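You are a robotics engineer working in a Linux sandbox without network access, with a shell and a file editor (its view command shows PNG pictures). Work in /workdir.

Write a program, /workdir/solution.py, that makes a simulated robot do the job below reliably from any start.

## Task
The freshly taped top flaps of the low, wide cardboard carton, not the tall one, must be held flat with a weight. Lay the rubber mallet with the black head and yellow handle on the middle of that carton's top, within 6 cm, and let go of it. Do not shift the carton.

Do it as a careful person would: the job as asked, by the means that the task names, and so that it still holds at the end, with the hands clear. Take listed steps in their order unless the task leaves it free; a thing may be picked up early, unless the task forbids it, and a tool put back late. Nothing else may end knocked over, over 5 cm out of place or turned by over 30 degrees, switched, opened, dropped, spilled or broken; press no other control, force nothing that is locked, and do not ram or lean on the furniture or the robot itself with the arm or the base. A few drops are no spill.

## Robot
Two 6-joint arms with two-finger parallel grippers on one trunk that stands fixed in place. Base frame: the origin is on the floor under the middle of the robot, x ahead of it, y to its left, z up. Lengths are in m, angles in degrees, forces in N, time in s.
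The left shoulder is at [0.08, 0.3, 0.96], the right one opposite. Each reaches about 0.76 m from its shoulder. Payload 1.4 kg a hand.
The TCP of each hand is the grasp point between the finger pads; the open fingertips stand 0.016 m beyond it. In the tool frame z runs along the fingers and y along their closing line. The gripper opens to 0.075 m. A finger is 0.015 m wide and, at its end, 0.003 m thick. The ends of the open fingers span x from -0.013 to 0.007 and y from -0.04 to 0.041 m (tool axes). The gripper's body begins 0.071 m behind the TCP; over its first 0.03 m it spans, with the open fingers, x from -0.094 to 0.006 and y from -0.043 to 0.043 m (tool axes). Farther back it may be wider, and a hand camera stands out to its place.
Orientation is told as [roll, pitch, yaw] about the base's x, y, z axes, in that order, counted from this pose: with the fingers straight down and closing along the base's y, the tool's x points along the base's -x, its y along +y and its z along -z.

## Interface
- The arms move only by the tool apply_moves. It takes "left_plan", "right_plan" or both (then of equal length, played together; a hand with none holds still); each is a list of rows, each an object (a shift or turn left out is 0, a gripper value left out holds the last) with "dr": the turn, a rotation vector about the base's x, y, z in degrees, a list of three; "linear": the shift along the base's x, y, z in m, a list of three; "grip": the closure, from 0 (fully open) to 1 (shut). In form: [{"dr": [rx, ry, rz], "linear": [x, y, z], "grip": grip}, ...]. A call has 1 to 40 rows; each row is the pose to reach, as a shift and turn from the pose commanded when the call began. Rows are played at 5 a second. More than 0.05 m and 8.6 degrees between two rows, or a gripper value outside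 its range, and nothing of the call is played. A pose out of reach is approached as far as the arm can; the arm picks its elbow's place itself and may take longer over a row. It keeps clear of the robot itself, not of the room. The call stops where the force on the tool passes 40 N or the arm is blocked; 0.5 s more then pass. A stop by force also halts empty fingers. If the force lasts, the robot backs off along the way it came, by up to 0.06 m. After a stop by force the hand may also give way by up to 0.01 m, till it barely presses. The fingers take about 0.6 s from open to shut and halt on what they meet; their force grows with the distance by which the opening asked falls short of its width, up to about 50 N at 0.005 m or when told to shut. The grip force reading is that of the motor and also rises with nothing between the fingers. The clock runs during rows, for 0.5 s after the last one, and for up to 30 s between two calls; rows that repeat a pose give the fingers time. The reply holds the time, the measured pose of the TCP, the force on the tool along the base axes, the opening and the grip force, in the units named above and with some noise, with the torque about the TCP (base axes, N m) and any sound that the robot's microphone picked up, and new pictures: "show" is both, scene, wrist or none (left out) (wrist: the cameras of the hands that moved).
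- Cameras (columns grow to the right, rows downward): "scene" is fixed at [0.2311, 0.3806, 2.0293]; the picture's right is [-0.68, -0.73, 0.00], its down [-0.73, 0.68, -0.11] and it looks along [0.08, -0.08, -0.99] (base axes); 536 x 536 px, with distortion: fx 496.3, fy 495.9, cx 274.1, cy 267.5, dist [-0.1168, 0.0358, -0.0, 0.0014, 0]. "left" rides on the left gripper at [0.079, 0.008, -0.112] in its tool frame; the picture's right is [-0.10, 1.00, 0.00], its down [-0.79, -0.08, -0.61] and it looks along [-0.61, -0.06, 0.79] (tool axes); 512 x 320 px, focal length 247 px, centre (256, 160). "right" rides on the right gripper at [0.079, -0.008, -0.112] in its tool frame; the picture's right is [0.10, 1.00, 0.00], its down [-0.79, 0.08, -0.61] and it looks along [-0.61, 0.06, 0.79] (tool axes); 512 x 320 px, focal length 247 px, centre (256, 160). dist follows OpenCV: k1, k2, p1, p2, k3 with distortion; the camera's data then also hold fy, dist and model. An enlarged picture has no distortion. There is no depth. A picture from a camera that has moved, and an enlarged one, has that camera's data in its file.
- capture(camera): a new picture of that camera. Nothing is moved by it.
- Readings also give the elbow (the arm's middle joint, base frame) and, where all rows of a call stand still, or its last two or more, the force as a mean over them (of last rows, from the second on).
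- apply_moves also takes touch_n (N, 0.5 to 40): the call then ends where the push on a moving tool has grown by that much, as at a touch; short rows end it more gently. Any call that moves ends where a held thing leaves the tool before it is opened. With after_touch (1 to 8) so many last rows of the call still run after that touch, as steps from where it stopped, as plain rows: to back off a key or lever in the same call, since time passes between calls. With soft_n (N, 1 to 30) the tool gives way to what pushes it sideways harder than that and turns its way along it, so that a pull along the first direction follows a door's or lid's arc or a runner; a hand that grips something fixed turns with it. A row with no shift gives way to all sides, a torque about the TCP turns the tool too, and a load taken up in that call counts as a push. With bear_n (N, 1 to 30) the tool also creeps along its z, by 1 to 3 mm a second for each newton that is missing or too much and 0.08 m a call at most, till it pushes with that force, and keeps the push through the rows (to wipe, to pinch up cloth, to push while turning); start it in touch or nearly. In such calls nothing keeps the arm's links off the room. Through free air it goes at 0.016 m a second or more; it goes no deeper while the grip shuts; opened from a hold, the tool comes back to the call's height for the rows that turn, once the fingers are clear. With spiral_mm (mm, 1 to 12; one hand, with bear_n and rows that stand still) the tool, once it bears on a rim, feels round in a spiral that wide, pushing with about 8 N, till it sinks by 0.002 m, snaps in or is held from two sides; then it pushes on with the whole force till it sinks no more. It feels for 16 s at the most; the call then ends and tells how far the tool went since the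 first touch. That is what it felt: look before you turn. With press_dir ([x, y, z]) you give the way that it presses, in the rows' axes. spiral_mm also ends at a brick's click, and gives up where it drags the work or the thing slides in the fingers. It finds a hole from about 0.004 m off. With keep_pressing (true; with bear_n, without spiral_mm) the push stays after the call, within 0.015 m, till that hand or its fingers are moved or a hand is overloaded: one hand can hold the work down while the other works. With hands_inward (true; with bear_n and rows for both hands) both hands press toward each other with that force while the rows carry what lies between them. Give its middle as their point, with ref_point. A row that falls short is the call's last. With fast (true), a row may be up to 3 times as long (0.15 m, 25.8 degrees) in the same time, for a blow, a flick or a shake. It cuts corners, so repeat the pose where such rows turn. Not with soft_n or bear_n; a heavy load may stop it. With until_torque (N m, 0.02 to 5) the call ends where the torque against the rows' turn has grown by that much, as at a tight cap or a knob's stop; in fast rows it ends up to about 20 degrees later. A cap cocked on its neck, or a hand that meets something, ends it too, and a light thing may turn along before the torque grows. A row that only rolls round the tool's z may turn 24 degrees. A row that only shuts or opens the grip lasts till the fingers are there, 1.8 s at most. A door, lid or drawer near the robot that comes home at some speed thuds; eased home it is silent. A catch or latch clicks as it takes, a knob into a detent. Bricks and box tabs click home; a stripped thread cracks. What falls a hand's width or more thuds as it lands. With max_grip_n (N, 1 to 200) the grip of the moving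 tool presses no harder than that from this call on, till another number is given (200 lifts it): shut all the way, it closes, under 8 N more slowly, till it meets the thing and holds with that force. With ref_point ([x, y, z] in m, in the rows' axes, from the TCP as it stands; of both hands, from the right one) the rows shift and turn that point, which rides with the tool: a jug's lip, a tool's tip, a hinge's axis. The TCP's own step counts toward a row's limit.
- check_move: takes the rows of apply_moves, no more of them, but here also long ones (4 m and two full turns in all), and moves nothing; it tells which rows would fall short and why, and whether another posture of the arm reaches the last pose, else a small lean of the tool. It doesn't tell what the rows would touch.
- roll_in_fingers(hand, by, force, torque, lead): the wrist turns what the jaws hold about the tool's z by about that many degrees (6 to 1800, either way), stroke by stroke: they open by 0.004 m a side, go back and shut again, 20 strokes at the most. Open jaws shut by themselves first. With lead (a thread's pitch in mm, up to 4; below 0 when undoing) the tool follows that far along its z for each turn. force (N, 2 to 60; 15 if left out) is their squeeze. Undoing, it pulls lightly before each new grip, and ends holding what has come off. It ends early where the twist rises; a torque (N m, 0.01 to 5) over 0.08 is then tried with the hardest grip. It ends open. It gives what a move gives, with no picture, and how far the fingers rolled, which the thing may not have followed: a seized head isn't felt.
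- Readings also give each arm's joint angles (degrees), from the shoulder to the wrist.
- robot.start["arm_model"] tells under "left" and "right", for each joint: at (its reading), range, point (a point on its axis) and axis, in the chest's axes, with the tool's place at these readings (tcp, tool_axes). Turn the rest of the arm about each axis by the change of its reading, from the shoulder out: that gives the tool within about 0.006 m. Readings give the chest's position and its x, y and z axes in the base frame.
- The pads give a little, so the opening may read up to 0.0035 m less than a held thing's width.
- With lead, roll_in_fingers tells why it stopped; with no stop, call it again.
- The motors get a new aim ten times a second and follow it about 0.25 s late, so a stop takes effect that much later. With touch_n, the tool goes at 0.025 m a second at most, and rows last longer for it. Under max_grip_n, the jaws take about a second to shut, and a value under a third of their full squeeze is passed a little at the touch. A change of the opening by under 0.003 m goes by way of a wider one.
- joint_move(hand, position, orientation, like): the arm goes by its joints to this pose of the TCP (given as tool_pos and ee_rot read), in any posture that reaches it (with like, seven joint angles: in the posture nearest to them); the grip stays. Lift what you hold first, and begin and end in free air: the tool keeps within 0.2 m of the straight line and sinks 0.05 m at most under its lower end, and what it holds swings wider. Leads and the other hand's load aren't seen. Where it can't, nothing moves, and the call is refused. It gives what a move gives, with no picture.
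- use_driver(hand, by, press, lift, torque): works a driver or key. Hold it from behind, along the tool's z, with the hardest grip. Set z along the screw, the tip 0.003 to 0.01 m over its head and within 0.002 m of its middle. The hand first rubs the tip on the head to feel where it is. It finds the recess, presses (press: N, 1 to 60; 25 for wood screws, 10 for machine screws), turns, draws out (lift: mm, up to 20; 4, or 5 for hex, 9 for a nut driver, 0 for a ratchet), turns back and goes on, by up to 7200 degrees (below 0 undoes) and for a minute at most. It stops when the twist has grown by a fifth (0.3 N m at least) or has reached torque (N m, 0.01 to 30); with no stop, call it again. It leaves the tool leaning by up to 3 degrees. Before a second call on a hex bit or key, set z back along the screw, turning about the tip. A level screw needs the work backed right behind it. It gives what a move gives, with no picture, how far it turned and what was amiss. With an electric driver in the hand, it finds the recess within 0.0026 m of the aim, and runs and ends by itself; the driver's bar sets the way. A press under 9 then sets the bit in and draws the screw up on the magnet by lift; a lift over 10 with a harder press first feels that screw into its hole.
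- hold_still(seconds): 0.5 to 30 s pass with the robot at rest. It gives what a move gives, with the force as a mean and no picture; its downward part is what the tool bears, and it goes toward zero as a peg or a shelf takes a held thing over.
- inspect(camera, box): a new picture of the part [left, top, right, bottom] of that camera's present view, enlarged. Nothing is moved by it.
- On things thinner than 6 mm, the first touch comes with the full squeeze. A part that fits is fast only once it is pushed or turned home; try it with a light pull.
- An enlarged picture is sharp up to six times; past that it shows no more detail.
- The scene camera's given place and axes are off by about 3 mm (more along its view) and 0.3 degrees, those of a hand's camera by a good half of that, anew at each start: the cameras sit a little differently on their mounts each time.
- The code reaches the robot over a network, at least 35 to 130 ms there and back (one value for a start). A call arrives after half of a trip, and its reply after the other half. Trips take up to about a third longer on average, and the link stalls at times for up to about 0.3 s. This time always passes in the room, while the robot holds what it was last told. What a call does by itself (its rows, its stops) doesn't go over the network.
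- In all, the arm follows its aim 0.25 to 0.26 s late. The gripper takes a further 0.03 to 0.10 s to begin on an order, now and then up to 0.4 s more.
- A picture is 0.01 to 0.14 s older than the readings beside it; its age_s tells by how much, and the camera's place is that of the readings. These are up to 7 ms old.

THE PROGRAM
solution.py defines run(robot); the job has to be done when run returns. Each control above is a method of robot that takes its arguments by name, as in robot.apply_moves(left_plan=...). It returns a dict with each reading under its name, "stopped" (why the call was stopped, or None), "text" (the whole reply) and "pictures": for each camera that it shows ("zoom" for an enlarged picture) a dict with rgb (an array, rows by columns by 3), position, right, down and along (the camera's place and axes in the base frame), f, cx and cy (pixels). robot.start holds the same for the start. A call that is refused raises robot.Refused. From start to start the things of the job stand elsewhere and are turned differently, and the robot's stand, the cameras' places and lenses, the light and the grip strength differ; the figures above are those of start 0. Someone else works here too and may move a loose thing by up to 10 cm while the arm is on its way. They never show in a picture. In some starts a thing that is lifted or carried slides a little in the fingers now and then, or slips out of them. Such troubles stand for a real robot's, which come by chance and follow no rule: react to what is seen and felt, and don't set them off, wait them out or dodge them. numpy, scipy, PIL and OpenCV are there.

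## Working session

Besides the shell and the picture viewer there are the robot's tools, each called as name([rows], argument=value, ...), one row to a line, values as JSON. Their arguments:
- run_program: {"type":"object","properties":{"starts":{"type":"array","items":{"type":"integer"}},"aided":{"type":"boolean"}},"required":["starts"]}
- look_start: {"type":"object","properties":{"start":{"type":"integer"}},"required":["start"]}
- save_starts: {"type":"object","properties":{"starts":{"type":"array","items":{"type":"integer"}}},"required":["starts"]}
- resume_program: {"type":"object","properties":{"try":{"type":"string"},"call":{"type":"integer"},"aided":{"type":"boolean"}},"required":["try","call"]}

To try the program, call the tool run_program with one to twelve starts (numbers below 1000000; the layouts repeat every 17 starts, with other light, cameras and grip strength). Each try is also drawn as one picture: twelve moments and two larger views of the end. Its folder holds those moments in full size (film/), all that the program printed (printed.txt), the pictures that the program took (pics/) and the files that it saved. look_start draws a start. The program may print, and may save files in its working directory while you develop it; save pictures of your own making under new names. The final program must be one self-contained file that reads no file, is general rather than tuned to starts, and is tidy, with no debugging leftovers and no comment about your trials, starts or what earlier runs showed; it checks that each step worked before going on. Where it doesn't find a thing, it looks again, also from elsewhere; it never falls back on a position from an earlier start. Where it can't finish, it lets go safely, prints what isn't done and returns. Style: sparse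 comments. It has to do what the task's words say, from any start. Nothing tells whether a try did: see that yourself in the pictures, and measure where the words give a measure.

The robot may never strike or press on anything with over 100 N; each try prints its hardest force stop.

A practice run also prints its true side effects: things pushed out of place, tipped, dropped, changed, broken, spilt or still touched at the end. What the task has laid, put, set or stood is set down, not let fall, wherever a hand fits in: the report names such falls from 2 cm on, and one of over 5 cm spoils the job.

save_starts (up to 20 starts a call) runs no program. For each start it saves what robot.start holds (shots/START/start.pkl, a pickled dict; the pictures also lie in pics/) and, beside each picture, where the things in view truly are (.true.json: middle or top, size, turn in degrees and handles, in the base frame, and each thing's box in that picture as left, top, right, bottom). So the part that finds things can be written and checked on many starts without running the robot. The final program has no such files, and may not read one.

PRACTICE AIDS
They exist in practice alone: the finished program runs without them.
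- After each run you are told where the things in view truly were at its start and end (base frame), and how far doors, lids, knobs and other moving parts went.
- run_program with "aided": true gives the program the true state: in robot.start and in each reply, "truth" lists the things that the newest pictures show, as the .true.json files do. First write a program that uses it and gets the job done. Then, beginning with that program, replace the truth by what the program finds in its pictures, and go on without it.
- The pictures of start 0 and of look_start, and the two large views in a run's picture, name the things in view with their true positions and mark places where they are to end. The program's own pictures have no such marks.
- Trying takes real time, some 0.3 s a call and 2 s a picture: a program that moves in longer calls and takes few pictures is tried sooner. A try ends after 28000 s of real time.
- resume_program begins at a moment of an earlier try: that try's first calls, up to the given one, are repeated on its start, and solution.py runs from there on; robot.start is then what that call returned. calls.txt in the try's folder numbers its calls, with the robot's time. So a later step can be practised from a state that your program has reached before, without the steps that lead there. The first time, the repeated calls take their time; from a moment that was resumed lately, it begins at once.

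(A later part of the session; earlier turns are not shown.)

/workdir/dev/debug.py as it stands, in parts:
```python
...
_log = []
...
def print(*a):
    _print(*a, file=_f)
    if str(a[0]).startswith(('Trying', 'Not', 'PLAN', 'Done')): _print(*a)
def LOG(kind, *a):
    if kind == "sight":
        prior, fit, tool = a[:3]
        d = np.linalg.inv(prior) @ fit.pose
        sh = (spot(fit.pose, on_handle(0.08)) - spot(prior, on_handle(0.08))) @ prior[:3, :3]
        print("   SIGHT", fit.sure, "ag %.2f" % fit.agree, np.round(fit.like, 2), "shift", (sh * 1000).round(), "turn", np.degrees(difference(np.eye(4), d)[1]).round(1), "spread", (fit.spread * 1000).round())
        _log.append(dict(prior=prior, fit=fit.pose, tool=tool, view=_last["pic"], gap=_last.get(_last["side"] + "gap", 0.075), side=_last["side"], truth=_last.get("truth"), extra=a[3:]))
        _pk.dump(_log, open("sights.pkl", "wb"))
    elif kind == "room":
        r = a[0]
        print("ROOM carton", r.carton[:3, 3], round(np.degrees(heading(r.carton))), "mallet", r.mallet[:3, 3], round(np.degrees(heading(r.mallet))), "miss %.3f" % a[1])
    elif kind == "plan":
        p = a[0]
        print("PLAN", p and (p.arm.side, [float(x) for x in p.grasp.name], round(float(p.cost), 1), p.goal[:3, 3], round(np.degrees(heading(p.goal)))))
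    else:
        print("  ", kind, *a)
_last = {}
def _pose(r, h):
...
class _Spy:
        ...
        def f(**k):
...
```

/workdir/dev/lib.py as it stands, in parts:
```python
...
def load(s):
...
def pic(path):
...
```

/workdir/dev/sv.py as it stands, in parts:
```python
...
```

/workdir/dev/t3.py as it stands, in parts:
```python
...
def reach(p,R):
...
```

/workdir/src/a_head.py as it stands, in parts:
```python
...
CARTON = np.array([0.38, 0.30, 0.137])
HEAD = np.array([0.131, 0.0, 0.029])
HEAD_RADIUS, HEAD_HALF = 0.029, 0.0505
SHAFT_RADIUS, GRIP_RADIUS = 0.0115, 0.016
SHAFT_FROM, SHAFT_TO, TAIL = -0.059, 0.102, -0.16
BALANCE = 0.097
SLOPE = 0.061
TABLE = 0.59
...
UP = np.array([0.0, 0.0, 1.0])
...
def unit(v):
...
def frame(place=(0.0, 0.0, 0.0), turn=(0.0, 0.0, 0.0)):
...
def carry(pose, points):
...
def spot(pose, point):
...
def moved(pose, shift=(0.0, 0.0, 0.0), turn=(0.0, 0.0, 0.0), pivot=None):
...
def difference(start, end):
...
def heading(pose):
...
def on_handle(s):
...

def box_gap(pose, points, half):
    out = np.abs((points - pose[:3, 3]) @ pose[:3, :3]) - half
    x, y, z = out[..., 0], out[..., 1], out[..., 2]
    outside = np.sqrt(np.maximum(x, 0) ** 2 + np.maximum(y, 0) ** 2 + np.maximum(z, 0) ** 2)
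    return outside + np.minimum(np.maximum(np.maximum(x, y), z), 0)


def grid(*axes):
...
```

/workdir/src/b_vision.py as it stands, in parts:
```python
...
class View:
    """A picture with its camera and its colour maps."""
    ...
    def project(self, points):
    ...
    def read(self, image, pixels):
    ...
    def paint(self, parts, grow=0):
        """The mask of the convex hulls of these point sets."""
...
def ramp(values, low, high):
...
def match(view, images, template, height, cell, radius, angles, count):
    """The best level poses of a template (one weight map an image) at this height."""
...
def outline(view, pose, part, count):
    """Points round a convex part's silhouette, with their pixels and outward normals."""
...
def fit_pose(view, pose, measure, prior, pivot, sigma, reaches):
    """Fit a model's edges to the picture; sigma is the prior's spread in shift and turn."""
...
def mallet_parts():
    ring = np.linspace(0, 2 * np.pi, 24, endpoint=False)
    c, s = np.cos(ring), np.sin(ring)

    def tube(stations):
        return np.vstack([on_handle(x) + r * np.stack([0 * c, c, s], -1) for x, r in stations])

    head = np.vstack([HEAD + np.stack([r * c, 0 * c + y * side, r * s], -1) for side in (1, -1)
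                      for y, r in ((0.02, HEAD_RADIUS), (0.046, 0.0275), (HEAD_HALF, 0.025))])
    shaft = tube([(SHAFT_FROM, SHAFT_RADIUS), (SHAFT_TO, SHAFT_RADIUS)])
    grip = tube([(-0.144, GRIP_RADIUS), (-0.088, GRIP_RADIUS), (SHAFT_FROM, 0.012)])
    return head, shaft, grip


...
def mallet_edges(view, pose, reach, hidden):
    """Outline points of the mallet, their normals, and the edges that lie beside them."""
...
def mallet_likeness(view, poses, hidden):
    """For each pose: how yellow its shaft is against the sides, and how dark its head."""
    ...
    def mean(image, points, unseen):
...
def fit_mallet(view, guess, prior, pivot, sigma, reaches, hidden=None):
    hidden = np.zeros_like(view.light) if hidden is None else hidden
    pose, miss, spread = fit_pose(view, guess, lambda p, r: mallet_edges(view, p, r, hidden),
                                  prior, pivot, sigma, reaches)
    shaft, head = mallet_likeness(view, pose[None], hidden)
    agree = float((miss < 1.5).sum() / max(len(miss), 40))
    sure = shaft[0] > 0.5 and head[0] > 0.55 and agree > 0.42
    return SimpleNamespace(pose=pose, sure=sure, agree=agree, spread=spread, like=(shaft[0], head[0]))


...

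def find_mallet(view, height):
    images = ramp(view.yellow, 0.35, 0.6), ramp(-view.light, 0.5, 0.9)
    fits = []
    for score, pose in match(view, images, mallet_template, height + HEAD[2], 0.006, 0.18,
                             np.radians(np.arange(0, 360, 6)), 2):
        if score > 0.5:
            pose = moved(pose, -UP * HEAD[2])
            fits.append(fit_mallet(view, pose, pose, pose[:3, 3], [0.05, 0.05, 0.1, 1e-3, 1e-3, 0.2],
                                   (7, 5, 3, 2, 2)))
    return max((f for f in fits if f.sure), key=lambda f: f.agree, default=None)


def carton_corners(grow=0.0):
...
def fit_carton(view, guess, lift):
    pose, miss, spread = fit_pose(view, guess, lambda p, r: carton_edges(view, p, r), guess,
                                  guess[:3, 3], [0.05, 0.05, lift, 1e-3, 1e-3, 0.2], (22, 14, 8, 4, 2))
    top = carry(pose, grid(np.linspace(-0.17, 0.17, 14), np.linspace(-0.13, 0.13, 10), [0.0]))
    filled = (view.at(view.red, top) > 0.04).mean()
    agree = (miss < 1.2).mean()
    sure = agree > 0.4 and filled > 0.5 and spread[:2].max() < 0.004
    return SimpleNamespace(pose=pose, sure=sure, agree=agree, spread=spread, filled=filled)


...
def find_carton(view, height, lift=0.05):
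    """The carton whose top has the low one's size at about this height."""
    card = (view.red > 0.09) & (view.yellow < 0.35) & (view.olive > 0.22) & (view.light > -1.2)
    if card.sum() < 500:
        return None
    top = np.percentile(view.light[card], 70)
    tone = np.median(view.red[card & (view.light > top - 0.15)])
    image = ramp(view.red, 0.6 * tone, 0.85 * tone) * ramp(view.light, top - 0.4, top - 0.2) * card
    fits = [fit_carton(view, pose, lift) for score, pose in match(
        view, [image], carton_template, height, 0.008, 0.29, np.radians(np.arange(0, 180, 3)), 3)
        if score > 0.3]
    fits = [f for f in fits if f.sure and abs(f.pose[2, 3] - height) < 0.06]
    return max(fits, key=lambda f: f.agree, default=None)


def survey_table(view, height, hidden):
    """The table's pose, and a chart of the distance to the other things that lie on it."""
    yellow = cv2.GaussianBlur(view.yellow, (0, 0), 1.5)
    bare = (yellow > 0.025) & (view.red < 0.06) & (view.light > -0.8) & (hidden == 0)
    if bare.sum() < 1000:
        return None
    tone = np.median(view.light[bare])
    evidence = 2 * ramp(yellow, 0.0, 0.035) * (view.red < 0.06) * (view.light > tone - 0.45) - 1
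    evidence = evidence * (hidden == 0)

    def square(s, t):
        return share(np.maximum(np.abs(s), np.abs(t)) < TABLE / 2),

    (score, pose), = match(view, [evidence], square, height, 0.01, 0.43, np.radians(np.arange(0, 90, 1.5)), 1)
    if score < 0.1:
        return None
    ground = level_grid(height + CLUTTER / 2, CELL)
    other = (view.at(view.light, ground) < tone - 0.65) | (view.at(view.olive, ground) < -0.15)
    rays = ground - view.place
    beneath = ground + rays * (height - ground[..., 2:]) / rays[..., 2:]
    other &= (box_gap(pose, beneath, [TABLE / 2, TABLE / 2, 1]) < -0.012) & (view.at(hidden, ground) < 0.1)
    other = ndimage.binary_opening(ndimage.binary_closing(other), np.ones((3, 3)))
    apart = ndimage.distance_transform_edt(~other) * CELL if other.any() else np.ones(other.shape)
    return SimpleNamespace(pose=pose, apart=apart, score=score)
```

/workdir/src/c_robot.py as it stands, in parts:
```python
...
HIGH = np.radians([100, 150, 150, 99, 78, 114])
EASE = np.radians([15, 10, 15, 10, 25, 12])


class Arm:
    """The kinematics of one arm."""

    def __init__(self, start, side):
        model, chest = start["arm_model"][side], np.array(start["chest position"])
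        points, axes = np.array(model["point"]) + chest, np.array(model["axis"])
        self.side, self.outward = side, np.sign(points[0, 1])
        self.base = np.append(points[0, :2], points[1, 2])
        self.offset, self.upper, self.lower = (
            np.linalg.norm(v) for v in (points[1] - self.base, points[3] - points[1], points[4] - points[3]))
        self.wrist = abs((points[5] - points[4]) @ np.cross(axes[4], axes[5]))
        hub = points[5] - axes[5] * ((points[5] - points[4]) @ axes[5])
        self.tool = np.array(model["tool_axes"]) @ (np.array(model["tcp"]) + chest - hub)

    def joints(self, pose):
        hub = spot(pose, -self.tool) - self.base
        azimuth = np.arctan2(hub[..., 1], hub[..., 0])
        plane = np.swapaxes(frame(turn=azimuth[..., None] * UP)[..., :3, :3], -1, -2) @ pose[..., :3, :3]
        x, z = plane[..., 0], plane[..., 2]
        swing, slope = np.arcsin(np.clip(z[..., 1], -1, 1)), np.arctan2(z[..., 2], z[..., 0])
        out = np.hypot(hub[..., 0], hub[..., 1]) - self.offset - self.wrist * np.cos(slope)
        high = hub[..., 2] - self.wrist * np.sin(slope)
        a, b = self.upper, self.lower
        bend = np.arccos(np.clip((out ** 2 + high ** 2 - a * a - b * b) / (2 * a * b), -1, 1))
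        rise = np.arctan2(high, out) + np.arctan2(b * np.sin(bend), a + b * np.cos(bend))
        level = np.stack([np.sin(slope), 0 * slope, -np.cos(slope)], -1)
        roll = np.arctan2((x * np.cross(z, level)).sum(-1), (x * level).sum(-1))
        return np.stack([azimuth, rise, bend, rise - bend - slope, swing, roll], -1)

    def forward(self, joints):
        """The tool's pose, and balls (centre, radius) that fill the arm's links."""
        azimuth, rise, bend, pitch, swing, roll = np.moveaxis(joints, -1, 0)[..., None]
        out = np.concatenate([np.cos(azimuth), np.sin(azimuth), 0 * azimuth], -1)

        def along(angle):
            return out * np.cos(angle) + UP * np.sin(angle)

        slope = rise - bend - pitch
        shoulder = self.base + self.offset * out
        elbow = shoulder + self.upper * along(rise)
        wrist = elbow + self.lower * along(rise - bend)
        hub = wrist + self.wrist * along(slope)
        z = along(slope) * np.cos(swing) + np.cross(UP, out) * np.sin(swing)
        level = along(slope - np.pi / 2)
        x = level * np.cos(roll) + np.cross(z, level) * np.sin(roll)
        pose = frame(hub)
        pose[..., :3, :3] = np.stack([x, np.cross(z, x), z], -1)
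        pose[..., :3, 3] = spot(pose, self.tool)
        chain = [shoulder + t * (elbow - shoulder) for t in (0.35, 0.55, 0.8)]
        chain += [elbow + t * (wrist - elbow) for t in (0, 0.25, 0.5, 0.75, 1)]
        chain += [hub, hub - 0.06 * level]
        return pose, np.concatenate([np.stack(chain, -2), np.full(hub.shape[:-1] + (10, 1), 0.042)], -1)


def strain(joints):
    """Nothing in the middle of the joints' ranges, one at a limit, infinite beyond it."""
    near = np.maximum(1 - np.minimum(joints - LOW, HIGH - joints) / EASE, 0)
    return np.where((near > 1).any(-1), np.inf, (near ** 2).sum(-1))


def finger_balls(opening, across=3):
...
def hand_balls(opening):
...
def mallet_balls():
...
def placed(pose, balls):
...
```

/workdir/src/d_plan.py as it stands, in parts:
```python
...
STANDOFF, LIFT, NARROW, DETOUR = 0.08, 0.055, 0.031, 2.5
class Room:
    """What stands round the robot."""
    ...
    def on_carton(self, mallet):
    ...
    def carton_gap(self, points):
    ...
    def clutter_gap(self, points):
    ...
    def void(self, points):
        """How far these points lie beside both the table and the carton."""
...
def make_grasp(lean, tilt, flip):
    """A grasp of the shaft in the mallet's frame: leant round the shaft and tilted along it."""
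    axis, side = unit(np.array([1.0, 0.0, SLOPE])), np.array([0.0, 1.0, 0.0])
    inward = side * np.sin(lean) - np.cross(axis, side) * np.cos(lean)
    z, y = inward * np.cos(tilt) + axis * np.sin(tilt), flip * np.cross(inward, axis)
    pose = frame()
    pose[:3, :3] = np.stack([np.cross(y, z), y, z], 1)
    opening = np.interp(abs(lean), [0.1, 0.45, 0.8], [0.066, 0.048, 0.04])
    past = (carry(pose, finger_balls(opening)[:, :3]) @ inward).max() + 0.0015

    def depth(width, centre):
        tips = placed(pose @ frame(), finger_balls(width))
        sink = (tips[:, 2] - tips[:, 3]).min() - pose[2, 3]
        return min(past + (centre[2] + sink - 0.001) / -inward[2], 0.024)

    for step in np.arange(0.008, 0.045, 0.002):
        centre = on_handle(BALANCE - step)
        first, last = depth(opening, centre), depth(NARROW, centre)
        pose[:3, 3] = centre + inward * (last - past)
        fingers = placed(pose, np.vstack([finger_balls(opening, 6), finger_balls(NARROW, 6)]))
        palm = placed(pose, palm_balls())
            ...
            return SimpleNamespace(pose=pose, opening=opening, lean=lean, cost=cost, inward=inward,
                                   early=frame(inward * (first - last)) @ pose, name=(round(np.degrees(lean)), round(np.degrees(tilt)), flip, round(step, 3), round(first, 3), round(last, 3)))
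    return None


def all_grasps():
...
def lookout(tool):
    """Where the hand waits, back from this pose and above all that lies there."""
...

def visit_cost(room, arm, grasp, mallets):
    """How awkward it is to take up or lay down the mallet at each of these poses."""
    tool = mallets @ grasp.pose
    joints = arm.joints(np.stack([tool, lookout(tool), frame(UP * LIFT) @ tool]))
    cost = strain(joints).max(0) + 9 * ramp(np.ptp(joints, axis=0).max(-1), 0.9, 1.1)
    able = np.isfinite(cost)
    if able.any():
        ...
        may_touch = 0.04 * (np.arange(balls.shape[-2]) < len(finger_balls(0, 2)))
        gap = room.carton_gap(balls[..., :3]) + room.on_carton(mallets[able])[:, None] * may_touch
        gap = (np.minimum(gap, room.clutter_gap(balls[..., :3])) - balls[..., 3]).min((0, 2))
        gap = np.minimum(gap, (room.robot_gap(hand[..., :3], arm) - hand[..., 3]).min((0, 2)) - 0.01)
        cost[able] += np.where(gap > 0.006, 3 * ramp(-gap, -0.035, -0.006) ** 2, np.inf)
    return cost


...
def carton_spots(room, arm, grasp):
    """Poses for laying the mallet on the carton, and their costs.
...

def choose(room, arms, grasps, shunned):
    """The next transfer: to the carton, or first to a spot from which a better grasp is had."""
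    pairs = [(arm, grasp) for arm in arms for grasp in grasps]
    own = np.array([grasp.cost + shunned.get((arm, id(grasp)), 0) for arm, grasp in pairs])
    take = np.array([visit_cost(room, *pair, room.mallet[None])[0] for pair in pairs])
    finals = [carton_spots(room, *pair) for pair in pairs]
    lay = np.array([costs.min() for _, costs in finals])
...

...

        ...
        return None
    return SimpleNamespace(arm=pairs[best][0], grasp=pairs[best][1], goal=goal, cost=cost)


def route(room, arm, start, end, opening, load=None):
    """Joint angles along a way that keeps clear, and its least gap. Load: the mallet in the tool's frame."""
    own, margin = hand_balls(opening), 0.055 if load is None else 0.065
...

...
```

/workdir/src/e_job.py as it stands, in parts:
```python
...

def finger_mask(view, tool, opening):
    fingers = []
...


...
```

```bash
cd /workdir; cp -r src src_old1; python3 - <<'E'
import re
def sub(path, pairs):
    s=open(path).read()
    for a,b in pairs:
        assert s.count(a)==1,(path,a,s.count(a))
        s=s.replace(a,b)
    open(path,'w').write(s)

sub('src/a_head.py',[
("SHAFT_RADIUS, GRIP_RADIUS = 0.0115, 0.016","SHAFT_RADIUS, SHAFT_THIN, GRIP_RADIUS = 0.0115, 0.0095, 0.016"),
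("BALANCE = 0.097","BALANCE, WEIGHT = 0.097, 6.5"),
('''def box_gap(''','''def on_end(sign):
    """The mallet's frame, from the surface, when its head stands on one of its faces."""
    return (frame([HEAD[0], 0, 0.0535], [0, -0.136, 0]) @ frame(turn=[sign * np.pi / 2, 0, 0])
            @ frame(turn=[0, SLOPE, 0]) @ frame(-HEAD))


def lies_flat(mallet):
    return mallet[2, 2] > 0.7


def box_gap('''),
])
sub('src/b_vision.py',[
('''    def tube(stations):
        return np.vstack([on_handle(x) + r * np.stack([0 * c, c, s], -1) for x, r in stations])
''','''    def tube(*stations):
        return np.vstack([on_handle(x) + np.stack([0 * c, wide * c, high * s], -1) for x, wide, high in stations])
'''),
('''    shaft = tube([(SHAFT_FROM, SHAFT_RADIUS), (SHAFT_TO, SHAFT_RADIUS)])
    grip = tube([(-0.144, GRIP_RADIUS), (-0.088, GRIP_RADIUS), (SHAFT_FROM, 0.012)])
''','''    shaft = tube((SHAFT_FROM, SHAFT_RADIUS, SHAFT_THIN), (SHAFT_TO, SHAFT_RADIUS, SHAFT_THIN))
    grip = tube((-0.144, GRIP_RADIUS, GRIP_RADIUS), (-0.088, GRIP_RADIUS, GRIP_RADIUS), (SHAFT_FROM, 0.012, 0.012))
'''),
('''    sure = shaft[0] > 0.5 and head[0] > 0.55 and agree > 0.42
    return SimpleNamespace(pose=pose, sure=sure, agree=agree, spread=spread, like=(shaft[0], head[0]))
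''','''    return SimpleNamespace(pose=pose, agree=agree, yellow=shaft[0], dark=head[0])
'''),
('''    pose, miss, spread = fit_pose(view, guess, lambda p, r: mallet_edges(view, p, r, hidden),
                                  prior, pivot, sigma, reaches)''','''    pose, miss, _ = fit_pose(view, guess, lambda p, r: mallet_edges(view, p, r, hidden),
                             prior, pivot, sigma, reaches)'''),
('''def find_mallet(view, height):
    images = ramp(view.yellow, 0.35, 0.6), ramp(-view.light, 0.5, 0.9)
    fits = []
    for score, pose in match(view, images, mallet_template, height + HEAD[2], 0.006, 0.18,
                             np.radians(np.arange(0, 360, 6)), 2):
        if score > 0.5:
            pose = moved(pose, -UP * HEAD[2])
            fits.append(fit_mallet(view, pose, pose, pose[:3, 3], [0.05, 0.05, 0.1, 1e-3, 1e-3, 0.2],
                                   (7, 5, 3, 2, 2)))
    return max((f for f in fits if f.sure), key=lambda f: f.agree, default=None)
''','''def find_mallet(view, carton):
    """The mallet's pose on the table or on the carton, with its head lying or standing."""
    images = ramp(view.yellow, 0.35, 0.6), ramp(-view.light, 0.5, 0.9)
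    reverse = moved(frame(), turn=UP * np.pi, pivot=on_handle((SHAFT_FROM + SHAFT_TO) / 2))
    fits = []
    for height in (carton[2, 3] - CARTON[2], carton[2, 3]):
        for score, place in match(view, images, mallet_template, height + HEAD[2], 0.006, 0.18,
                                  np.radians(np.arange(0, 360, 6)), 2):
            place = moved(place, -UP * HEAD[2])
            over = box_gap(carton, spot(place, [BALANCE, 0, 0]), [*CARTON[:2] / 2, 9]) < 0
            if score > 0.4 and over == (height == carton[2, 3]):
                fits += [fit_mallet(view, guess, guess, guess[:3, 3], [0.05, 0.05, 0.005, 1e-3, 1e-3, 0.2],
                                    (7, 5, 3, 2, 2)) for guess in (place, place @ on_end(1), place @ reverse @ on_end(1))]
    fits = [fit for fit in fits if fit.yellow > 0.5 and fit.dark > 0.55 and fit.agree > 0.42]
    return max(fits, key=lambda fit: fit.agree).pose if fits else None


def hand_mask(view, tool, opening):
    parts = [grid([-0.094, 0.006], [-0.05, 0.05], [-0.071])]
    for balls in np.split(finger_balls(opening, 2), 2):
        corners = balls[:, None, :3] + balls[:, None, 3:] * grid([-1, 1], [-1, 1], [0])
        parts.append(corners.reshape(-1, 3))
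    return view.paint([carry(tool, part) for part in parts], 4)


def track_mallet(view, prior, tool, opening, span):
    """The mallet's pose as a hand's camera sees it, sought within span of where it is expected."""
    hidden = hand_mask(view, tool, opening)
    steps = np.linspace(-span, span, 9)
    offsets = grid(steps, steps, steps[2:7:2] * 0.7, [0.0], [0.0], [-0.08, 0.0, 0.08])
    offsets = offsets[np.argsort(np.abs(offsets).sum(1))]
    shifts, pivot = carry(frame(turn=UP * heading(prior)), offsets[:, :3]), tool[:3, 3]
    trials = moved(prior, shifts, offsets[:, 3:], pivot)
    shaft, head = mallet_likeness(view, trials, hidden)
    rim, _, normals = outline(view, prior, mallet_parts()[0], 40)
    inner, outer = (view.project(carry(trials, rim) + k * normals @ view.axes[:2]) for k in (-0.005, 0.005))
    contrast = ramp(view.read(view.light, outer) - view.read(view.light, inner), 0.1, 0.6)
    contrast = (contrast * view.holds(inner) * view.holds(outer) * (view.read(hidden, inner) < 0.5)).mean(1)
    scores = shaft + head + 1.5 * contrast - 4 * np.linalg.norm(shifts, axis=1) - abs(offsets[:, 5])
    fit = fit_mallet(view, trials[scores.argmax()], prior, pivot, [span / 2] * 3 + [0.07] * 3,
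                     (16, 10, 6, 4, 3, 2), hidden)
    LOG("sight", prior, fit, tool)
    return fit.pose if fit.yellow > 0.45 and fit.dark > 0.45 and fit.agree > 0.35 else None
'''),
('''    return SimpleNamespace(pose=pose, sure=sure, agree=agree, spread=spread, filled=filled)''','''    return SimpleNamespace(pose=pose, sure=sure, agree=agree)'''),
('''    return max(fits, key=lambda f: f.agree, default=None)''','''    return max(fits, key=lambda f: f.agree).pose if fits else None'''),
('''    return SimpleNamespace(pose=pose, apart=apart, score=score)''','''    return SimpleNamespace(pose=pose, apart=apart)'''),
('''    """The carton whose top has the low one's size at about this height."""''','''    """The pose of the carton whose top has the low one's size at about this height."""'''),
])
sub('src/c_robot.py',[
('''EASE = np.radians([15, 10, 15, 10, 25, 12])
''','''EASE = np.radians([15, 10, 15, 10, 25, 12])
STOPS = np.radians([[-140, -26, 6, -72, -86, -117], [140, 175, 159, 101, 86, 117]])
GIVE = np.radians([0.6, 0.58, 0.45, 3.6, 3.3, 4.0])  # for each N m
STICK = np.radians([0.2, 0.6, 0.5, 0.5, 0.5, 0.3])
'''),
("self.tool = np.array(model","self.tcp = np.array(model"),
("hub = spot(pose, -self.tool)","hub = spot(pose, -self.tcp)"),
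("pose[..., :3, 3] = spot(pose, self.tool)","pose[..., :3, 3] = spot(pose, self.tcp)"),
("/ (2 * a * b), -1, 1))","/ (2 * a * b), -1, np.cos(0.15)))"),
('''

def strain(joints):''','''
    def sag(self, joints, weight):
        """How far the joints give under a weight at the fingers."""
        heights = self.forward(joints[..., None, :] + 1e-3 * np.eye(7, 6))[0][..., 2, 3]
        return GIVE * weight * (heights[..., :6] - heights[..., 6:]) / 1e-3


def strain(joints):'''),
])
sub('src/d_plan.py',[
('''def visit_cost(''','''def hover(room, arm, tool):
    """Joint angles a little above this pose. Over the carton the shoulder lifts, which costs no reach."""
    swung = arm.joints(tool) + [0, LIFT / 0.65, 0, 0, 0, 0]
    return np.where(room.on_carton(tool)[..., None], swung, arm.joints(moved(tool, UP * LIFT)))


def visit_cost('''),
('''    joints = arm.joints(np.stack([tool, lookout(tool), frame(UP * LIFT) @ tool]))
''','''    joints = np.stack([arm.joints(tool), arm.joints(lookout(tool)), hover(room, arm, tool)])
'''),
('''        gap = room.carton_gap(balls[..., :3]) + room.on_carton(mallets[able])[:, None] * may_touch
        gap = (np.minimum(gap, room.clutter_gap(balls[..., :3])) - balls[..., 3]).min((0, 2))
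''','''        gap = np.min([room.carton_gap(balls[..., :3]) + room.on_carton(mallets[able])[:, None] * may_touch,
                      balls[..., 2] - room.floor + 0.02 + may_touch, room.clutter_gap(balls[..., :3])], 0)
        gap = (gap - balls[..., 3]).min((0, 2))
'''),
('''def choose(room, arms, grasps, shunned):
    """The next transfer: to the carton, or first to a spot from which a better grasp is had."""
    pairs = [(arm, grasp) for arm in arms for grasp in grasps]
    own = np.array([grasp.cost + shunned.get((arm, id(grasp)), 0) for arm, grasp in pairs])
    take = np.array([visit_cost(room, *pair, room.mallet[None])[0] for pair in pairs])
''','''def distrust(arm, grasp, failed):
    """The cost of being like the grasps that have failed."""
    angles = [np.linalg.norm(difference(grasp.pose, plan.grasp.pose)[1]) for plan in failed if plan.arm is arm]
    return sum(2 * np.exp(-(angle / 0.3) ** 2) for angle in angles)


def choose(room, arms, grasps, failed):
    """The next transfer: to the carton, or first to a spot from which a better grasp is had."""
    pairs = [(arm, grasp) for arm in arms for grasp in grasps]
    own = np.array([grasp.cost + distrust(arm, grasp, failed) for arm, grasp in pairs])
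    twin = room.mallet if lies_flat(room.mallet) else room.mallet @ np.linalg.inv(on_end(1)) @ on_end(-1)
    mallets = np.array([room.mallet, twin])
    takes = np.array([visit_cost(room, *pair, mallets) for pair in pairs])
    take = takes.min(1)
'''),
('''    return SimpleNamespace(arm=pairs[best][0], grasp=pairs[best][1], goal=goal, cost=cost)''',
'''    LOG("plan", *pairs[best], goal, cost)
    return SimpleNamespace(arm=pairs[best][0], grasp=pairs[best][1], mallet=mallets[takes[best].argmin()], goal=goal)'''),
(''', name=(round(np.degrees(lean)), round(np.degrees(tilt)), flip, round(step, 3), round(first, 3), round(last, 3)))''',')'),
("tips = placed(pose @ frame(), finger_balls(width))","tips = placed(pose, finger_balls(width))"),
('''    """Joint angles along a way that keeps clear, and its least gap. Load: the mallet in the tool's frame."""''','''    """Joint angles along a way that keeps clear. The load is the mallet's pose in the tool's frame."""'''),
])
E
cat > src/e_move.py <<'E'

# ---------------------------------------------------------------- moving

class Setback(Exception):
    """A step did not work."""


class Link:
    """The robot's controls and its latest readings."""

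    def __init__(self, robot):
        self.robot, self.state = robot, dict(robot.start)
        self.whites = {name: View(picture).white for name, picture in robot.start["pictures"].items()}

    def call(self, control, **arguments):
        try:
            reply = getattr(self.robot, control)(**arguments)
        except self.robot.Refused as refusal:
            raise Setback(f"{control} was refused: {refusal}") from refusal
        self.state.update(reply)
        return reply

    def view(self, camera):
        return View(self.call("capture", camera=camera)["pictures"][camera], self.whites[camera])


class Limb(Arm):
    """The moves of one arm. Its soft joints trail their aim, so the aim leads by their sag and friction."""

    def __init__(self, link, side):
        super().__init__(link.state, side)
        self.link, self.load = link, 0.0
        self.aim, self.wound = self.angles, np.zeros(6)

    def reading(self, name):
        return self.link.state[f"{self.side}_{name}"]

    @property
    def pose(self):
        pose = frame(self.reading("tool_pos"))
        turn = Rotation.from_euler("xyz", self.reading("ee_rot"), degrees=True)
        pose[:3, :3] = turn.as_matrix() @ np.diag([-1.0, 1.0, -1.0])
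        return pose

    @property
    def angles(self):
        return self.joints(self.pose)

    @property
    def gap(self):
        return self.reading("finger_gap")

    @property
    def upward(self):
        return self.reading("contact_force")[2]

    @property
    def holds(self):
        return 0.015 < self.gap < 0.028 and self.reading("gripper_force") > 10

    def off(self, pose):
        shift, turn = difference(self.pose, pose)
        return max(np.linalg.norm(shift), 0.15 * np.linalg.norm(turn))

    def apply(self, rows, **options):
        reply = self.link.call("apply_moves", **{self.side + "_plan": rows}, **options)
        if reply["stopped"] or "out of reach" in reply["text"]:
            self.aim = self.angles + self.sag(self.angles, np.clip(-self.upward, -WEIGHT, WEIGHT))
        if reply["stopped"]:
            raise Setback(reply["stopped"])

    def grip(self, opening, force=200, rows=2):
        self.apply([{"grip": float(np.clip(1 - opening / 0.075, 0, 1))}] * rows, max_grip_n=force)

    def command(self, aims, speed):
        """Lead the aim through these joint angles."""
        aims = np.vstack([self.aim, np.clip(aims, *STOPS)])
        poses = self.forward(aims)[0]
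        shifts, turns = np.linalg.norm(difference(poses[:-1], poses[1:]), axis=-1)
        lengths = np.max([shifts, 0.27 * turns, 0.1 * np.abs(np.diff(aims, axis=0)).max(1)], 0)
        ends = np.append(0, np.cumsum(lengths + 1e-6))
        count = int(1.25 * ends[-1] / (0.2 * speed)) + 1
        t = np.arange(1, count + 1) / count
        marks = ends[-1] * (t - 0.25 * np.sin(2 * np.pi * t) / (2 * np.pi))
        rows = np.stack([np.interp(marks, ends, column) for column in aims.T], 1)
        origin = poses[0]
        for batch in np.array_split(rows, count // 41 + 1):
            poses, self.aim = self.forward(batch)[0], batch[-1]
            self.apply([{"linear": shift.tolist(), "dr": np.degrees(turn).tolist()}
                        for shift, turn in zip(*difference(origin, poses))])
            origin = poses[-1]

    def play(self, way, speed, load=None):
        """Pass through these joint angles. Given a new load, the lead starts afresh; else it is kept."""
        way = np.vstack([self.angles, way])
        sags = self.sag(way, self.load if load is None else load)
        wound = [self.wound]
        for step, band in zip(np.diff(way, axis=0), STICK + 0.35 * np.abs(sags[1:])):
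            wound.append(np.clip(wound[-1] + 2 * step, -band, band))
        aims = way + sags + wound
        if load is None:
            aims += self.aim - aims[0]
        else:
            self.load = load
        self.wound = wound[-1]
        self.command(aims, speed)

    def go(self, pose, speed, load=None):
        shift, turn = difference(self.pose, pose)
        t = np.linspace(0.2, 1, 5)[:, None]
        self.play(self.joints(moved(self.pose, t * shift, t * turn)), speed, load)

    def settle(self, pose, within, tries=3):
        for _ in range(tries):
            if self.off(pose) > within:
                self.go(pose, 0.05)

    def creep(self, pose):
        """Go on along the fingers to this pose, or till something bears the hand up."""
        for _ in range(7):
            left = (pose[:3, 3] - self.pose[:3, 3]) @ pose[:3, 2]
            if left < 0.0005 or self.upward > 7:
                return
            self.go(pose @ frame(UP * min(0.01 - left, 0.001)), 0.03)

    def bear_down(self, pose, force):
        """Sink along the vertical through this pose till the hand presses with about this force."""
        for extra in range(8):
            height = self.pose[2, 3]
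            joints = self.joints(moved(pose, UP * (height - pose[2, 3])))
            self.load, self.wound = -force - extra / 2, np.zeros(6)
            self.command([joints + self.sag(joints, self.load)], 0.035)
            if height - self.pose[2, 3] < 0.004 and self.upward > -2.5:
                return
        raise Setback("nothing bore the mallet up")

E
cat > src/f_job.py <<'E'

# ---------------------------------------------------------------- the job

PARK = np.radians([0, 115, 105, 60, 0, 0])
BENCH_HEIGHT = 0.8
CLOSE_ENOUGH, ALLOWED = 0.051, 0.057


class Moved(Setback):
    """The mallet or the carton is no longer where it was seen."""


def unknown_room():
    """A room in which anything may stand as high as the carton."""
    table = SimpleNamespace(pose=frame([0.6, 0, BENCH_HEIGHT]), apart=np.ones((1, 1)))
    return Room(frame([9, 0, BENCH_HEIGHT + 2 * CARTON[2]]), table, None, {})


class Job:
    def __init__(self, robot):
        self.link = Link(robot)
        self.arms = [Limb(self.link, side) for side in ("left", "right")]
        self.grasps, self.failed = all_grasps(), []
        self.room, self.height, self.near = unknown_room(), BENCH_HEIGHT + CARTON[2], False
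        self.view = View(robot.start["pictures"]["scene"])

    def travel(self, arm, end, load=None):
        for _ in range(3):
            way = route(self.room, arm, arm.angles, end, arm.gap, load)
            if way is None:
                raise Setback(f"there is no clear way for the {arm.side} arm")
            for leg in np.array_split(way[1:], 1 if load is None else 3):
                arm.play(leg, 0.15 if load is None else 0.1)
            if arm.off(arm.forward(end)[0]) < 0.045:
                return
        raise Setback(f"the {arm.side} arm did not arrive")

    def arm_mask(self, view):
        mask = np.zeros(view.light.shape, np.uint8)
        for arm in self.arms:
            for *centre, radius in np.vstack([arm.forward(arm.angles)[1], placed(arm.pose, hand_balls(arm.gap))]):
                size = view.data["f"] * (radius + 0.02) / np.linalg.norm(centre - view.place)
                cv2.circle(mask, tuple(view.project(np.array(centre)).astype(int).tolist()), int(size), 1, -1)
        return mask

    def read_room(self, view):
        """True if the picture shows the carton and the table; the mallet may still be missing."""
        carton = find_carton(view, self.height)
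        if carton is None:
            return False
        hidden = self.arm_mask(view) | view.paint([carry(carton, carton_corners())], 4)
        mallet = find_mallet(view, carton)
        if mallet is not None:
            hidden |= view.paint([carry(mallet, mallet_parts()[0]), carry(mallet, mallet_balls()[3:, :3])], 9)
        table = survey_table(view, carton[2, 3] - CARTON[2], hidden)
        if table is None:
            return False
        self.room, self.height = Room(carton, table, mallet, self.room.parked), carton[2, 3]
        return True

    def parkings(self, arm):
        """Folded postures, first those that hide least of the table."""
        postures = PARK + np.radians([-15, 10, 35, 65])[:, None] * [arm.outward, 0, 0, 0, 0, 0]
        steps = np.linspace(-TABLE / 2, TABLE / 2, 16)
        rays = unit(carry(self.room.table.pose, grid(steps, steps, [0.0])) - self.view.place)
        tool, links = arm.forward(postures)
        balls = np.concatenate([links, placed(tool, hand_balls(0.075))], 1)
        apart = np.linalg.norm(np.cross(balls[:, :, None, :3] - self.view.place, rays), axis=-1) - balls[..., 3:]
        hides = (apart.min(1) < 0.02).mean(1)
        near = ramp(-self.room.void(tool[:, :3, 3]), -0.25, 0.0)
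        return postures[np.argsort(hides + 0.03 * near + 0.0025 * np.arange(4) ** 2)]

    def park(self, arm, joints):
        self.room.parked[arm] = joints
        if arm.off(arm.forward(joints)[0]) < 0.045:
            return
        try:
            self.travel(arm, joints)
        except Setback:
            arm.go(moved(arm.pose, UP * 0.06), 0.05, 0.0)
            self.travel(arm, joints)
        if np.abs(arm.aim - arm.angles).max() > 0.025:
            arm.aim = arm.angles + arm.wound

    def look(self):
        """Fold the arms away, and find the carton and the mallet; how far apart their middles lie."""
        for k in range(4):
            for arm in self.arms:
                self.park(arm, self.parkings(arm)[k])
            if self.read_room(self.link.view("scene")) and self.room.mallet is not None:
                LOG("room", self.room)
                if not self.room.on_carton(self.room.mallet):
                    return np.inf
                return np.linalg.norm((spot(self.room.mallet, on_handle(0)) - self.room.carton[:3, 3])[:2])
        raise Setback("the mallet and the low carton were not both found")

    def sight(self, arm, prior, span):
        return track_mallet(self.link.view(arm.side), prior, arm.pose, arm.gap, span)

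    def carton_moved(self):
        carton = find_carton(self.link.view("scene"), self.height, 1e-3)
        if carton is None:
            return False
        shift, turn = difference(self.room.carton, carton)
        if np.linalg.norm(shift) < 0.015 and abs(np.sin(turn[2])) < 0.08:
            return False
        self.room.carton = carton
        return True

    def take(self, plan):
        """Grip the shaft, guided by the hand's camera, and lift the mallet a little."""
        arm, grasp = plan.arm, plan.grasp
        arm.grip(grasp.opening)
        self.travel(arm, arm.joints(lookout(plan.mallet @ grasp.pose)))
        mallet = self.sight(arm, plan.mallet, 0.032)
        if mallet is None:
            raise Setback("the hand's camera does not show the mallet")
        if self.carton_moved() or np.linalg.norm((spot(mallet, HEAD) - spot(plan.mallet, HEAD))[:2]) > 0.035:
            raise Moved("something has been moved")
        self.near = True
        for standoff, span in ((0.05, 0.016), (0.022, 0.01)):
            arm.settle(mallet @ grasp.early @ frame(-UP * standoff), 0.003)
            mallet = self.sight(arm, mallet, span)
            if mallet is None:
                raise Setback("the mallet was lost from sight")
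        arm.creep(mallet @ grasp.early)
        seen = self.sight(arm, mallet, 0.008)
        mallet = mallet if seen is None else seen
        _, aside, short = (np.linalg.inv(arm.pose) @ mallet @ grasp.early)[:3, 3]
        if abs(aside) > grasp.opening / 2 - SHAFT_THIN + 0.002 or short > 0.01:
            raise Setback("the shaft is not between the fingers")
        if abs(grasp.lean) > 0.3:
            arm.grip(NARROW)
            arm.creep(mallet @ grasp.pose)
        arm.grip(0.0)
        self.check_hold(arm)
        above = hover(self.room, arm, arm.pose)
        arm.play(np.linspace(arm.angles, above, 5)[1:], 0.05, WEIGHT)
        arm.settle(arm.forward(above)[0], 0.02, 2)
        self.check_hold(arm)
        self.near = False

    @staticmethod
    def check_hold(arm):
        if not arm.holds:
            raise Setback("the fingers do not hold the shaft")

    def lay(self, plan):
        """Carry the mallet over its goal and set it down there."""
        arm, grasp = plan.arm, plan.grasp
        for _ in range(3):
            self.travel(arm, hover(self.room, arm, plan.goal @ grasp.pose), np.linalg.inv(grasp.pose))
            self.check_hold(arm)
            if not (self.carton_moved() and self.room.on_carton(plan.goal)):
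                break
            spots, costs = carton_spots(self.room, arm, grasp)
            if np.isinf(costs.min()):
                raise Setback("the carton has been moved out of this grasp's reach")
            plan.goal = spots[(costs + 2 * np.linalg.norm(difference(plan.goal, spots)[1], axis=1)).argmin()]
        self.set_down(plan, plan.goal @ grasp.pose)

    def set_down(self, plan, tool):
        """Lower the mallet till it is borne, ease the grip so that it settles flat, and let go."""
        arm = plan.arm
        self.near = True
        arm.play(np.linspace(arm.angles, arm.joints(tool), 5)[1:], 0.035)
        arm.bear_down(tool, 4.0)
        arm.grip(0.0, 6, 5)
        arm.bear_down(tool, 3.0)
        self.room.mallet = arm.pose @ np.linalg.inv(plan.grasp.pose)
        self.withdraw(plan)

    def withdraw(self, plan):
        arm, grasp = plan.arm, plan.grasp
        arm.grip(max(grasp.opening, 0.05))
        tool = arm.pose
        outward = -tool[:3, :3] @ (grasp.inward @ grasp.pose[:3, :3])
        arm.go(moved(tool, outward * 0.025), 0.04, 0.0)
        arm.settle(moved(tool, outward * 0.05), 0.012, 2)
        arm.settle(moved(tool, outward * 0.06 + UP * 0.025), 0.015, 2)
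        self.near = False

    def recover(self, plan):
        """After a setback: lay the mallet down if it is still held, and get the hand clear."""
        arm = plan.arm
        for goal in (plan.goal, plan.mallet):
            if arm.holds:
                try:
                    self.near, plan.goal = False, goal
                    arm.play([hover(self.room, arm, arm.pose)], 0.05, WEIGHT)
                    return self.lay(plan)
                except Setback as setback:
                    print("Setback:", setback)
        if arm.holds:
            self.set_down(plan, arm.pose)
        elif self.near or arm.load:
            self.room.mallet = None
            self.withdraw(plan)

    def finish(self):
        if not self.read_room(self.view):
            for arm in self.arms:
                arm.go(moved(arm.pose, UP * 0.12), 0.1)
        for tries_left in range(8, -1, -1):
            miss = self.look()
            if miss < CLOSE_ENOUGH and lies_flat(self.room.mallet):
                return miss
            plan = choose(self.room, self.arms, self.grasps, self.failed) if tries_left else None
            if plan is None:
                if miss < ALLOWED:
                    return miss
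                raise Setback("no way was found to bring it there")
            try:
                self.take(plan)
                self.lay(plan)
            except Setback as setback:
                print("Setback:", setback)
                if not isinstance(setback, Moved):
                    self.failed.append(plan)
                self.recover(plan)


def run(robot):
    try:
        miss = Job(robot).finish()
        print(f"Done: the mallet lies {100 * miss:.1f} cm from the middle of the low carton's top.")
    except Setback as setback:
        print(f"Not done: the mallet is not known to lie on the middle of the low carton, since {setback}.")
E
rm src/e_job.py
python3 - <<'E'
s=open('/workdir/dev/debug.py').read()
a=s.index('def LOG('); b=s.index('_last = {}')
s=s[:a]+'''def gname(g):
    ax = unit(np.array([1.0, 0.0, SLOPE]))
    return "lean %d tilt %d %s s %.3f" % (round(np.degrees(g.lean)), round(np.degrees(np.arcsin(g.pose[:3, 2] @ ax))), "cam-head" if g.pose[0, 0] > 0 else "cam-tail", g.pose[0, 3])
def LOG(kind, *a):
    if kind == "sight":
        prior, fit, tool = a[:3]
        d = np.linalg.inv(prior) @ fit.pose
        sh = (spot(fit.pose, on_handle(0.08)) - spot(prior, on_handle(0.08))) @ prior[:3, :3]
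        print("   SIGHT", "ag %.2f y %.2f d %.2f" % (fit.agree, fit.yellow, fit.dark), "shift", (sh * 1000).round(), "turn", np.degrees(difference(np.eye(4), d)[1]).round(1))
        _log.append(dict(prior=prior, fit=fit.pose, tool=tool, view=_last["pic"], gap=_last.get(_last["side"] + "gap", 0.075), side=_last["side"], truth=_last.get("truth"), extra=a[3:]))
        _pk.dump(_log, open("sights.pkl", "wb"))
    elif kind == "room":
        r = a[0]
        print("ROOM carton", r.carton[:3, 3], round(np.degrees(heading(r.carton))), "mallet", r.mallet[:3, 3], round(np.degrees(heading(r.mallet))), "flat" if lies_flat(r.mallet) else "ON END")
    elif kind == "plan":
        arm, g, goal, cost = a
        print("PLAN", arm.side, gname(g), "cost %.1f" % cost, "roll %d" % np.degrees(np.arccos(min(goal[2, 2], 1))), goal[:3, 3], round(np.degrees(heading(goal))))
    else:
        print("  ", kind, *a)
'''+s[b:]
s=s.replace("('Trying', 'Not', 'PLAN', 'Done')","('Setback', 'Not', 'PLAN', 'Done')")
open('/workdir/dev/debug.py','w').write(s)
s=open('/workdir/dev/lib.py').read()
s+='''
def LOG(*a): pass
def gname(g):
    ax = unit(np.array([1.0, 0.0, SLOPE]))
    return "lean %d tilt %d %s s %.3f" % (round(np.degrees(g.lean)), round(np.degrees(np.arcsin(g.pose[:3, 2] @ ax))), "cam-head" if g.pose[0, 0] > 0 else "cam-tail", g.pose[0, 3])
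'''
open('/workdir/dev/lib.py','w').write(s)
E
sed -i 's/finger_mask/hand_mask/' dev/sv.py
cat > dev/build.sh <<'E'
cd /workdir
if [ "$1" = final ]; then cat src/*.py | grep -v 'LOG(' > solution.py; else cat src/*.py dev/debug.py > solution.py; fi
python3 -m py_compile solution.py && wc -l solution.py
E
sh dev/build.sh
cat > dev/t11.py <<'E'
exec(open('dev/lib.py').read())
from multiprocessing import Pool
def one(s):
    d,T=load(s); v=View(d['pictures']['scene'])
    c=find_carton(v,0.937)
    if c is None: return s,'no carton'
    m=find_mallet(v,c)
    if m is None: return s,'no mallet'
    t=T['rubber mallet']
    return s,((spot(m,on_handle(0))-t['centre'])*1000).round(),round((np.degrees(heading(m))-t['yaw']+180)%360-180,1),lies_flat(m)
with Pool(4) as p:
    for r in p.map(one,range(57)): print(*r,end=' | ')
p=pic(sorted(glob.glob('runs/010_start16/pics/*scene.png'))[-1]); v=View(p); c=find_carton(v,0.937); m=find_mallet(v,c); print(); print(spot(m,on_handle(0)),np.degrees(heading(m)),lies_flat(m))
E
nproc; time python3 dev/t11.py
```

```text
1200 solution.py
2
0 [ -3.  -4. -14.] 0.5 True | 1 [  4.   3. -18.] 0.1 True | 2 [ 9.  5. -8.] -0.3 True | 3 [ -7.   5. -15.] 0.3 True | 4 [  3.  -4. -13.] 0.2 True | 5 [  5.   1. -17.] 0.4 True | 6 [ 3.  5. -7.] 0.5 True | 7 [-0.  1. -9.] -0.0 True | 8 [  3.  -2. -19.] -0.3 True | 9 [-0. -1. -8.] -0.0 True | 10 [ 5. -4. -3.] -0.4 True | 11 [  2.  -0. -17.] 0.3 True | 12 [  4.   1. -14.] -0.4 True | 13 [ -3.  -3. -18.] -0.4 True | 14 [ 7. -0. -7.] -0.3 True | 15 [ -2.  -5. -11.] 0.0 True | 16 [ -4.   1. -18.] -0.2 True | 17 [  4.   6. -13.] -0.1 True | 18 [ -5.   3. -10.] 0.1 True | 19 [  3.  -0. -19.] -0.4 True | 20 [-2.  2. -8.] 0.1 True | 21 [  4.  -1. -11.] -0.2 True | 22 [  2.  -3. -12.] 0.6 True | 23 [  3.  -2. -12.] 0.5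 True | 24 [ 5. -3. -6.] 0.2 True | 25 [  0.  -3. -11.] -0.3 True | 26 [  1.  -1. -16.] 0.3 True | 27 [-7. -2. -3.] -0.1 True | 28 [ 4. -0. -2.] 0.8 True | 29 [-3.  0. -2.] -0.3 True | 30 [ 5. -3. -0.] 0.0 True | 31 [ -3.   0. -18.] -0.2 True | 32 [ -0.   0. -10.] -0.1 True | 33 [ -1.  -3. -11.] 0.4 True | 34 [ 10.  -1. -19.] -0.2 True | 35 [-7.  8. -2.] 0.2 True | 36 [-12.   6. -14.] -0.2 True | 37 [ -1.  -7. -17.] -0.1 True | 38 [ -5.  -4. -17.] -0.0 True | 39 [ -1.  -5. -11.] 0.2 True | 40 [-0. -7. -5.] 0.4 True | 41 [  1.   1. -13.] 0.4 True | 42 [-13.  -7. -11.] -0.1 True | 43 [ 3. -6. -5.] 0.4 True | 44 [ 3.  2. -5.] -0.0 True | 45 [ 7. -5. -1.] 0.5 True | 46 [ -1.  -0. -11.] -0.4 True | 47 [ 2. -3. -4.] -0.4 True | 48 [  9.  -2. -10.] -0.4 True | 49 [  6.  -2. -12.] 0.0 True | 50 [ 7. -3. -3.] 0.2 True | 51 [ -0.  -3. -20.] 0.2 True | 52 [  6.   4. -22.] -0.2 True | 53 [-1.  4. -9.] -0.3 True | 54 [ 2. -3. -7.] -0.1 True | 55 [ -5.   3. -15.] 0.0 True | 56 [  4.   2. -14.] 0.8 True | 
[ 0.635 -0.141  0.815] 148.70304019449668 False
real	2m24.535s
user	3m41.646s
sys	0m5.179s
```

run_program(starts=[0,9,11,13], aided=true)

```text
start 0: the program ran to its end; ended at 120 s after 54 calls; force stops 0; side effects: none; picture: runs/014_start0/film.png
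truly, at the start (base frame, m): rubber mallet middle [0.433, 0.191, 0.819], turned -7.0 degrees; carton middle [0.404, 0.55, 0.859], turned -73.0 degrees; tape measure middle [0.655, 0.25, 0.823], turned -90.0 degrees
truly, at the end (base frame, m): rubber mallet middle [0.368, 0.532, 0.955], turned 31.0 degrees; carton middle [0.404, 0.55, 0.859], turned -73.0 degrees
PLAN left lean 0 tilt 28 cam-tail s 0.075 cost 3.4 roll 0 [0.379 0.53  0.922] 36
Setback: stopped in row 14 (left hand): the held thing left the tool; the commanded pose is now the measured one
PLAN left lean 12 tilt 28 cam-tail s 0.073 cost 5.1 roll 0 [0.379 0.53  0.922] 36
Done: the mallet lies 4.0 cm from the middle of the low carton's top.

start 9: the program ran to its end; ended at 79 s after 34 calls; force stops 0; side effects: none; picture: runs/014_start9/film.png
truly, at the start (base frame, m): rubber mallet middle [0.457, -0.202, 0.819], turned 140.0 degrees; carton middle [0.665, 0.105, 0.859], turned 44.0 degrees; tape measure middle [0.65, -0.297, 0.823], turned -135.0 degrees
truly, at the end (base frame, m): rubber mallet middle [0.628, 0.107, 0.956], turned -173.0 degrees; carton middle [0.665, 0.105, 0.859], turned 44.0 degrees
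PLAN left lean 12 tilt -28 cam-head s 0.075 cost 4.8 roll 0 [0.641 0.112 0.927] -172
Done: the mallet lies 3.6 cm from the middle of the low carton's top.

start 11: the program ran to its end; ended at 80 s after 34 calls; force stops 0; side effects: none; picture: runs/014_start11/film.png
truly, at the start (base frame, m): rubber mallet middle [0.525, -0.093, 0.819], turned 128.0 degrees; carton middle [0.803, 0.081, 0.859], turned -59.0 degrees; tape measure middle [0.813, -0.318, 0.823], turned -135.0 degrees
truly, at the end (base frame, m): rubber mallet middle [0.78, 0.069, 0.956], turned 93.0 degrees; carton middle [0.803, 0.081, 0.859], turned -59.0 degrees
PLAN left lean -54 tilt -18 cam-head s 0.075 cost 8.6 roll 10 [0.786 0.071 0.924] 92
Done: the mallet lies 2.6 cm from the middle of the low carton's top.

start 13: the program ran to its end; ended at 117 s after 50 calls; force stops 0; side effects: none; picture: runs/014_start13/film.png
truly, at the start (base frame, m): rubber mallet middle [0.547, -0.173, 0.819], turned 125.0 degrees; carton middle [0.683, 0.134, 0.859], turned -140.0 degrees; tape measure middle [0.718, -0.294, 0.823], turned -135.0 degrees
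truly, at the end (base frame, m): rubber mallet middle [0.686, 0.104, 0.956], turned 139.0 degrees; carton middle [0.683, 0.134, 0.859], turned -140.0 degrees
PLAN left lean 0 tilt -40 cam-head s 0.069 cost 5.5 roll 0 [0.698 0.127 0.917] 164
Setback: the mallet was lost from sight
PLAN right lean -54 tilt -9 cam-head s 0.081 cost 6.6 roll 9 [0.693 0.105 0.921] 136
Setback: stopped in row 3 (right hand): the held thing left the tool; the commanded pose is now the measured one
Done: the mallet lies 3.1 cm from the middle of the low carton's top.
```

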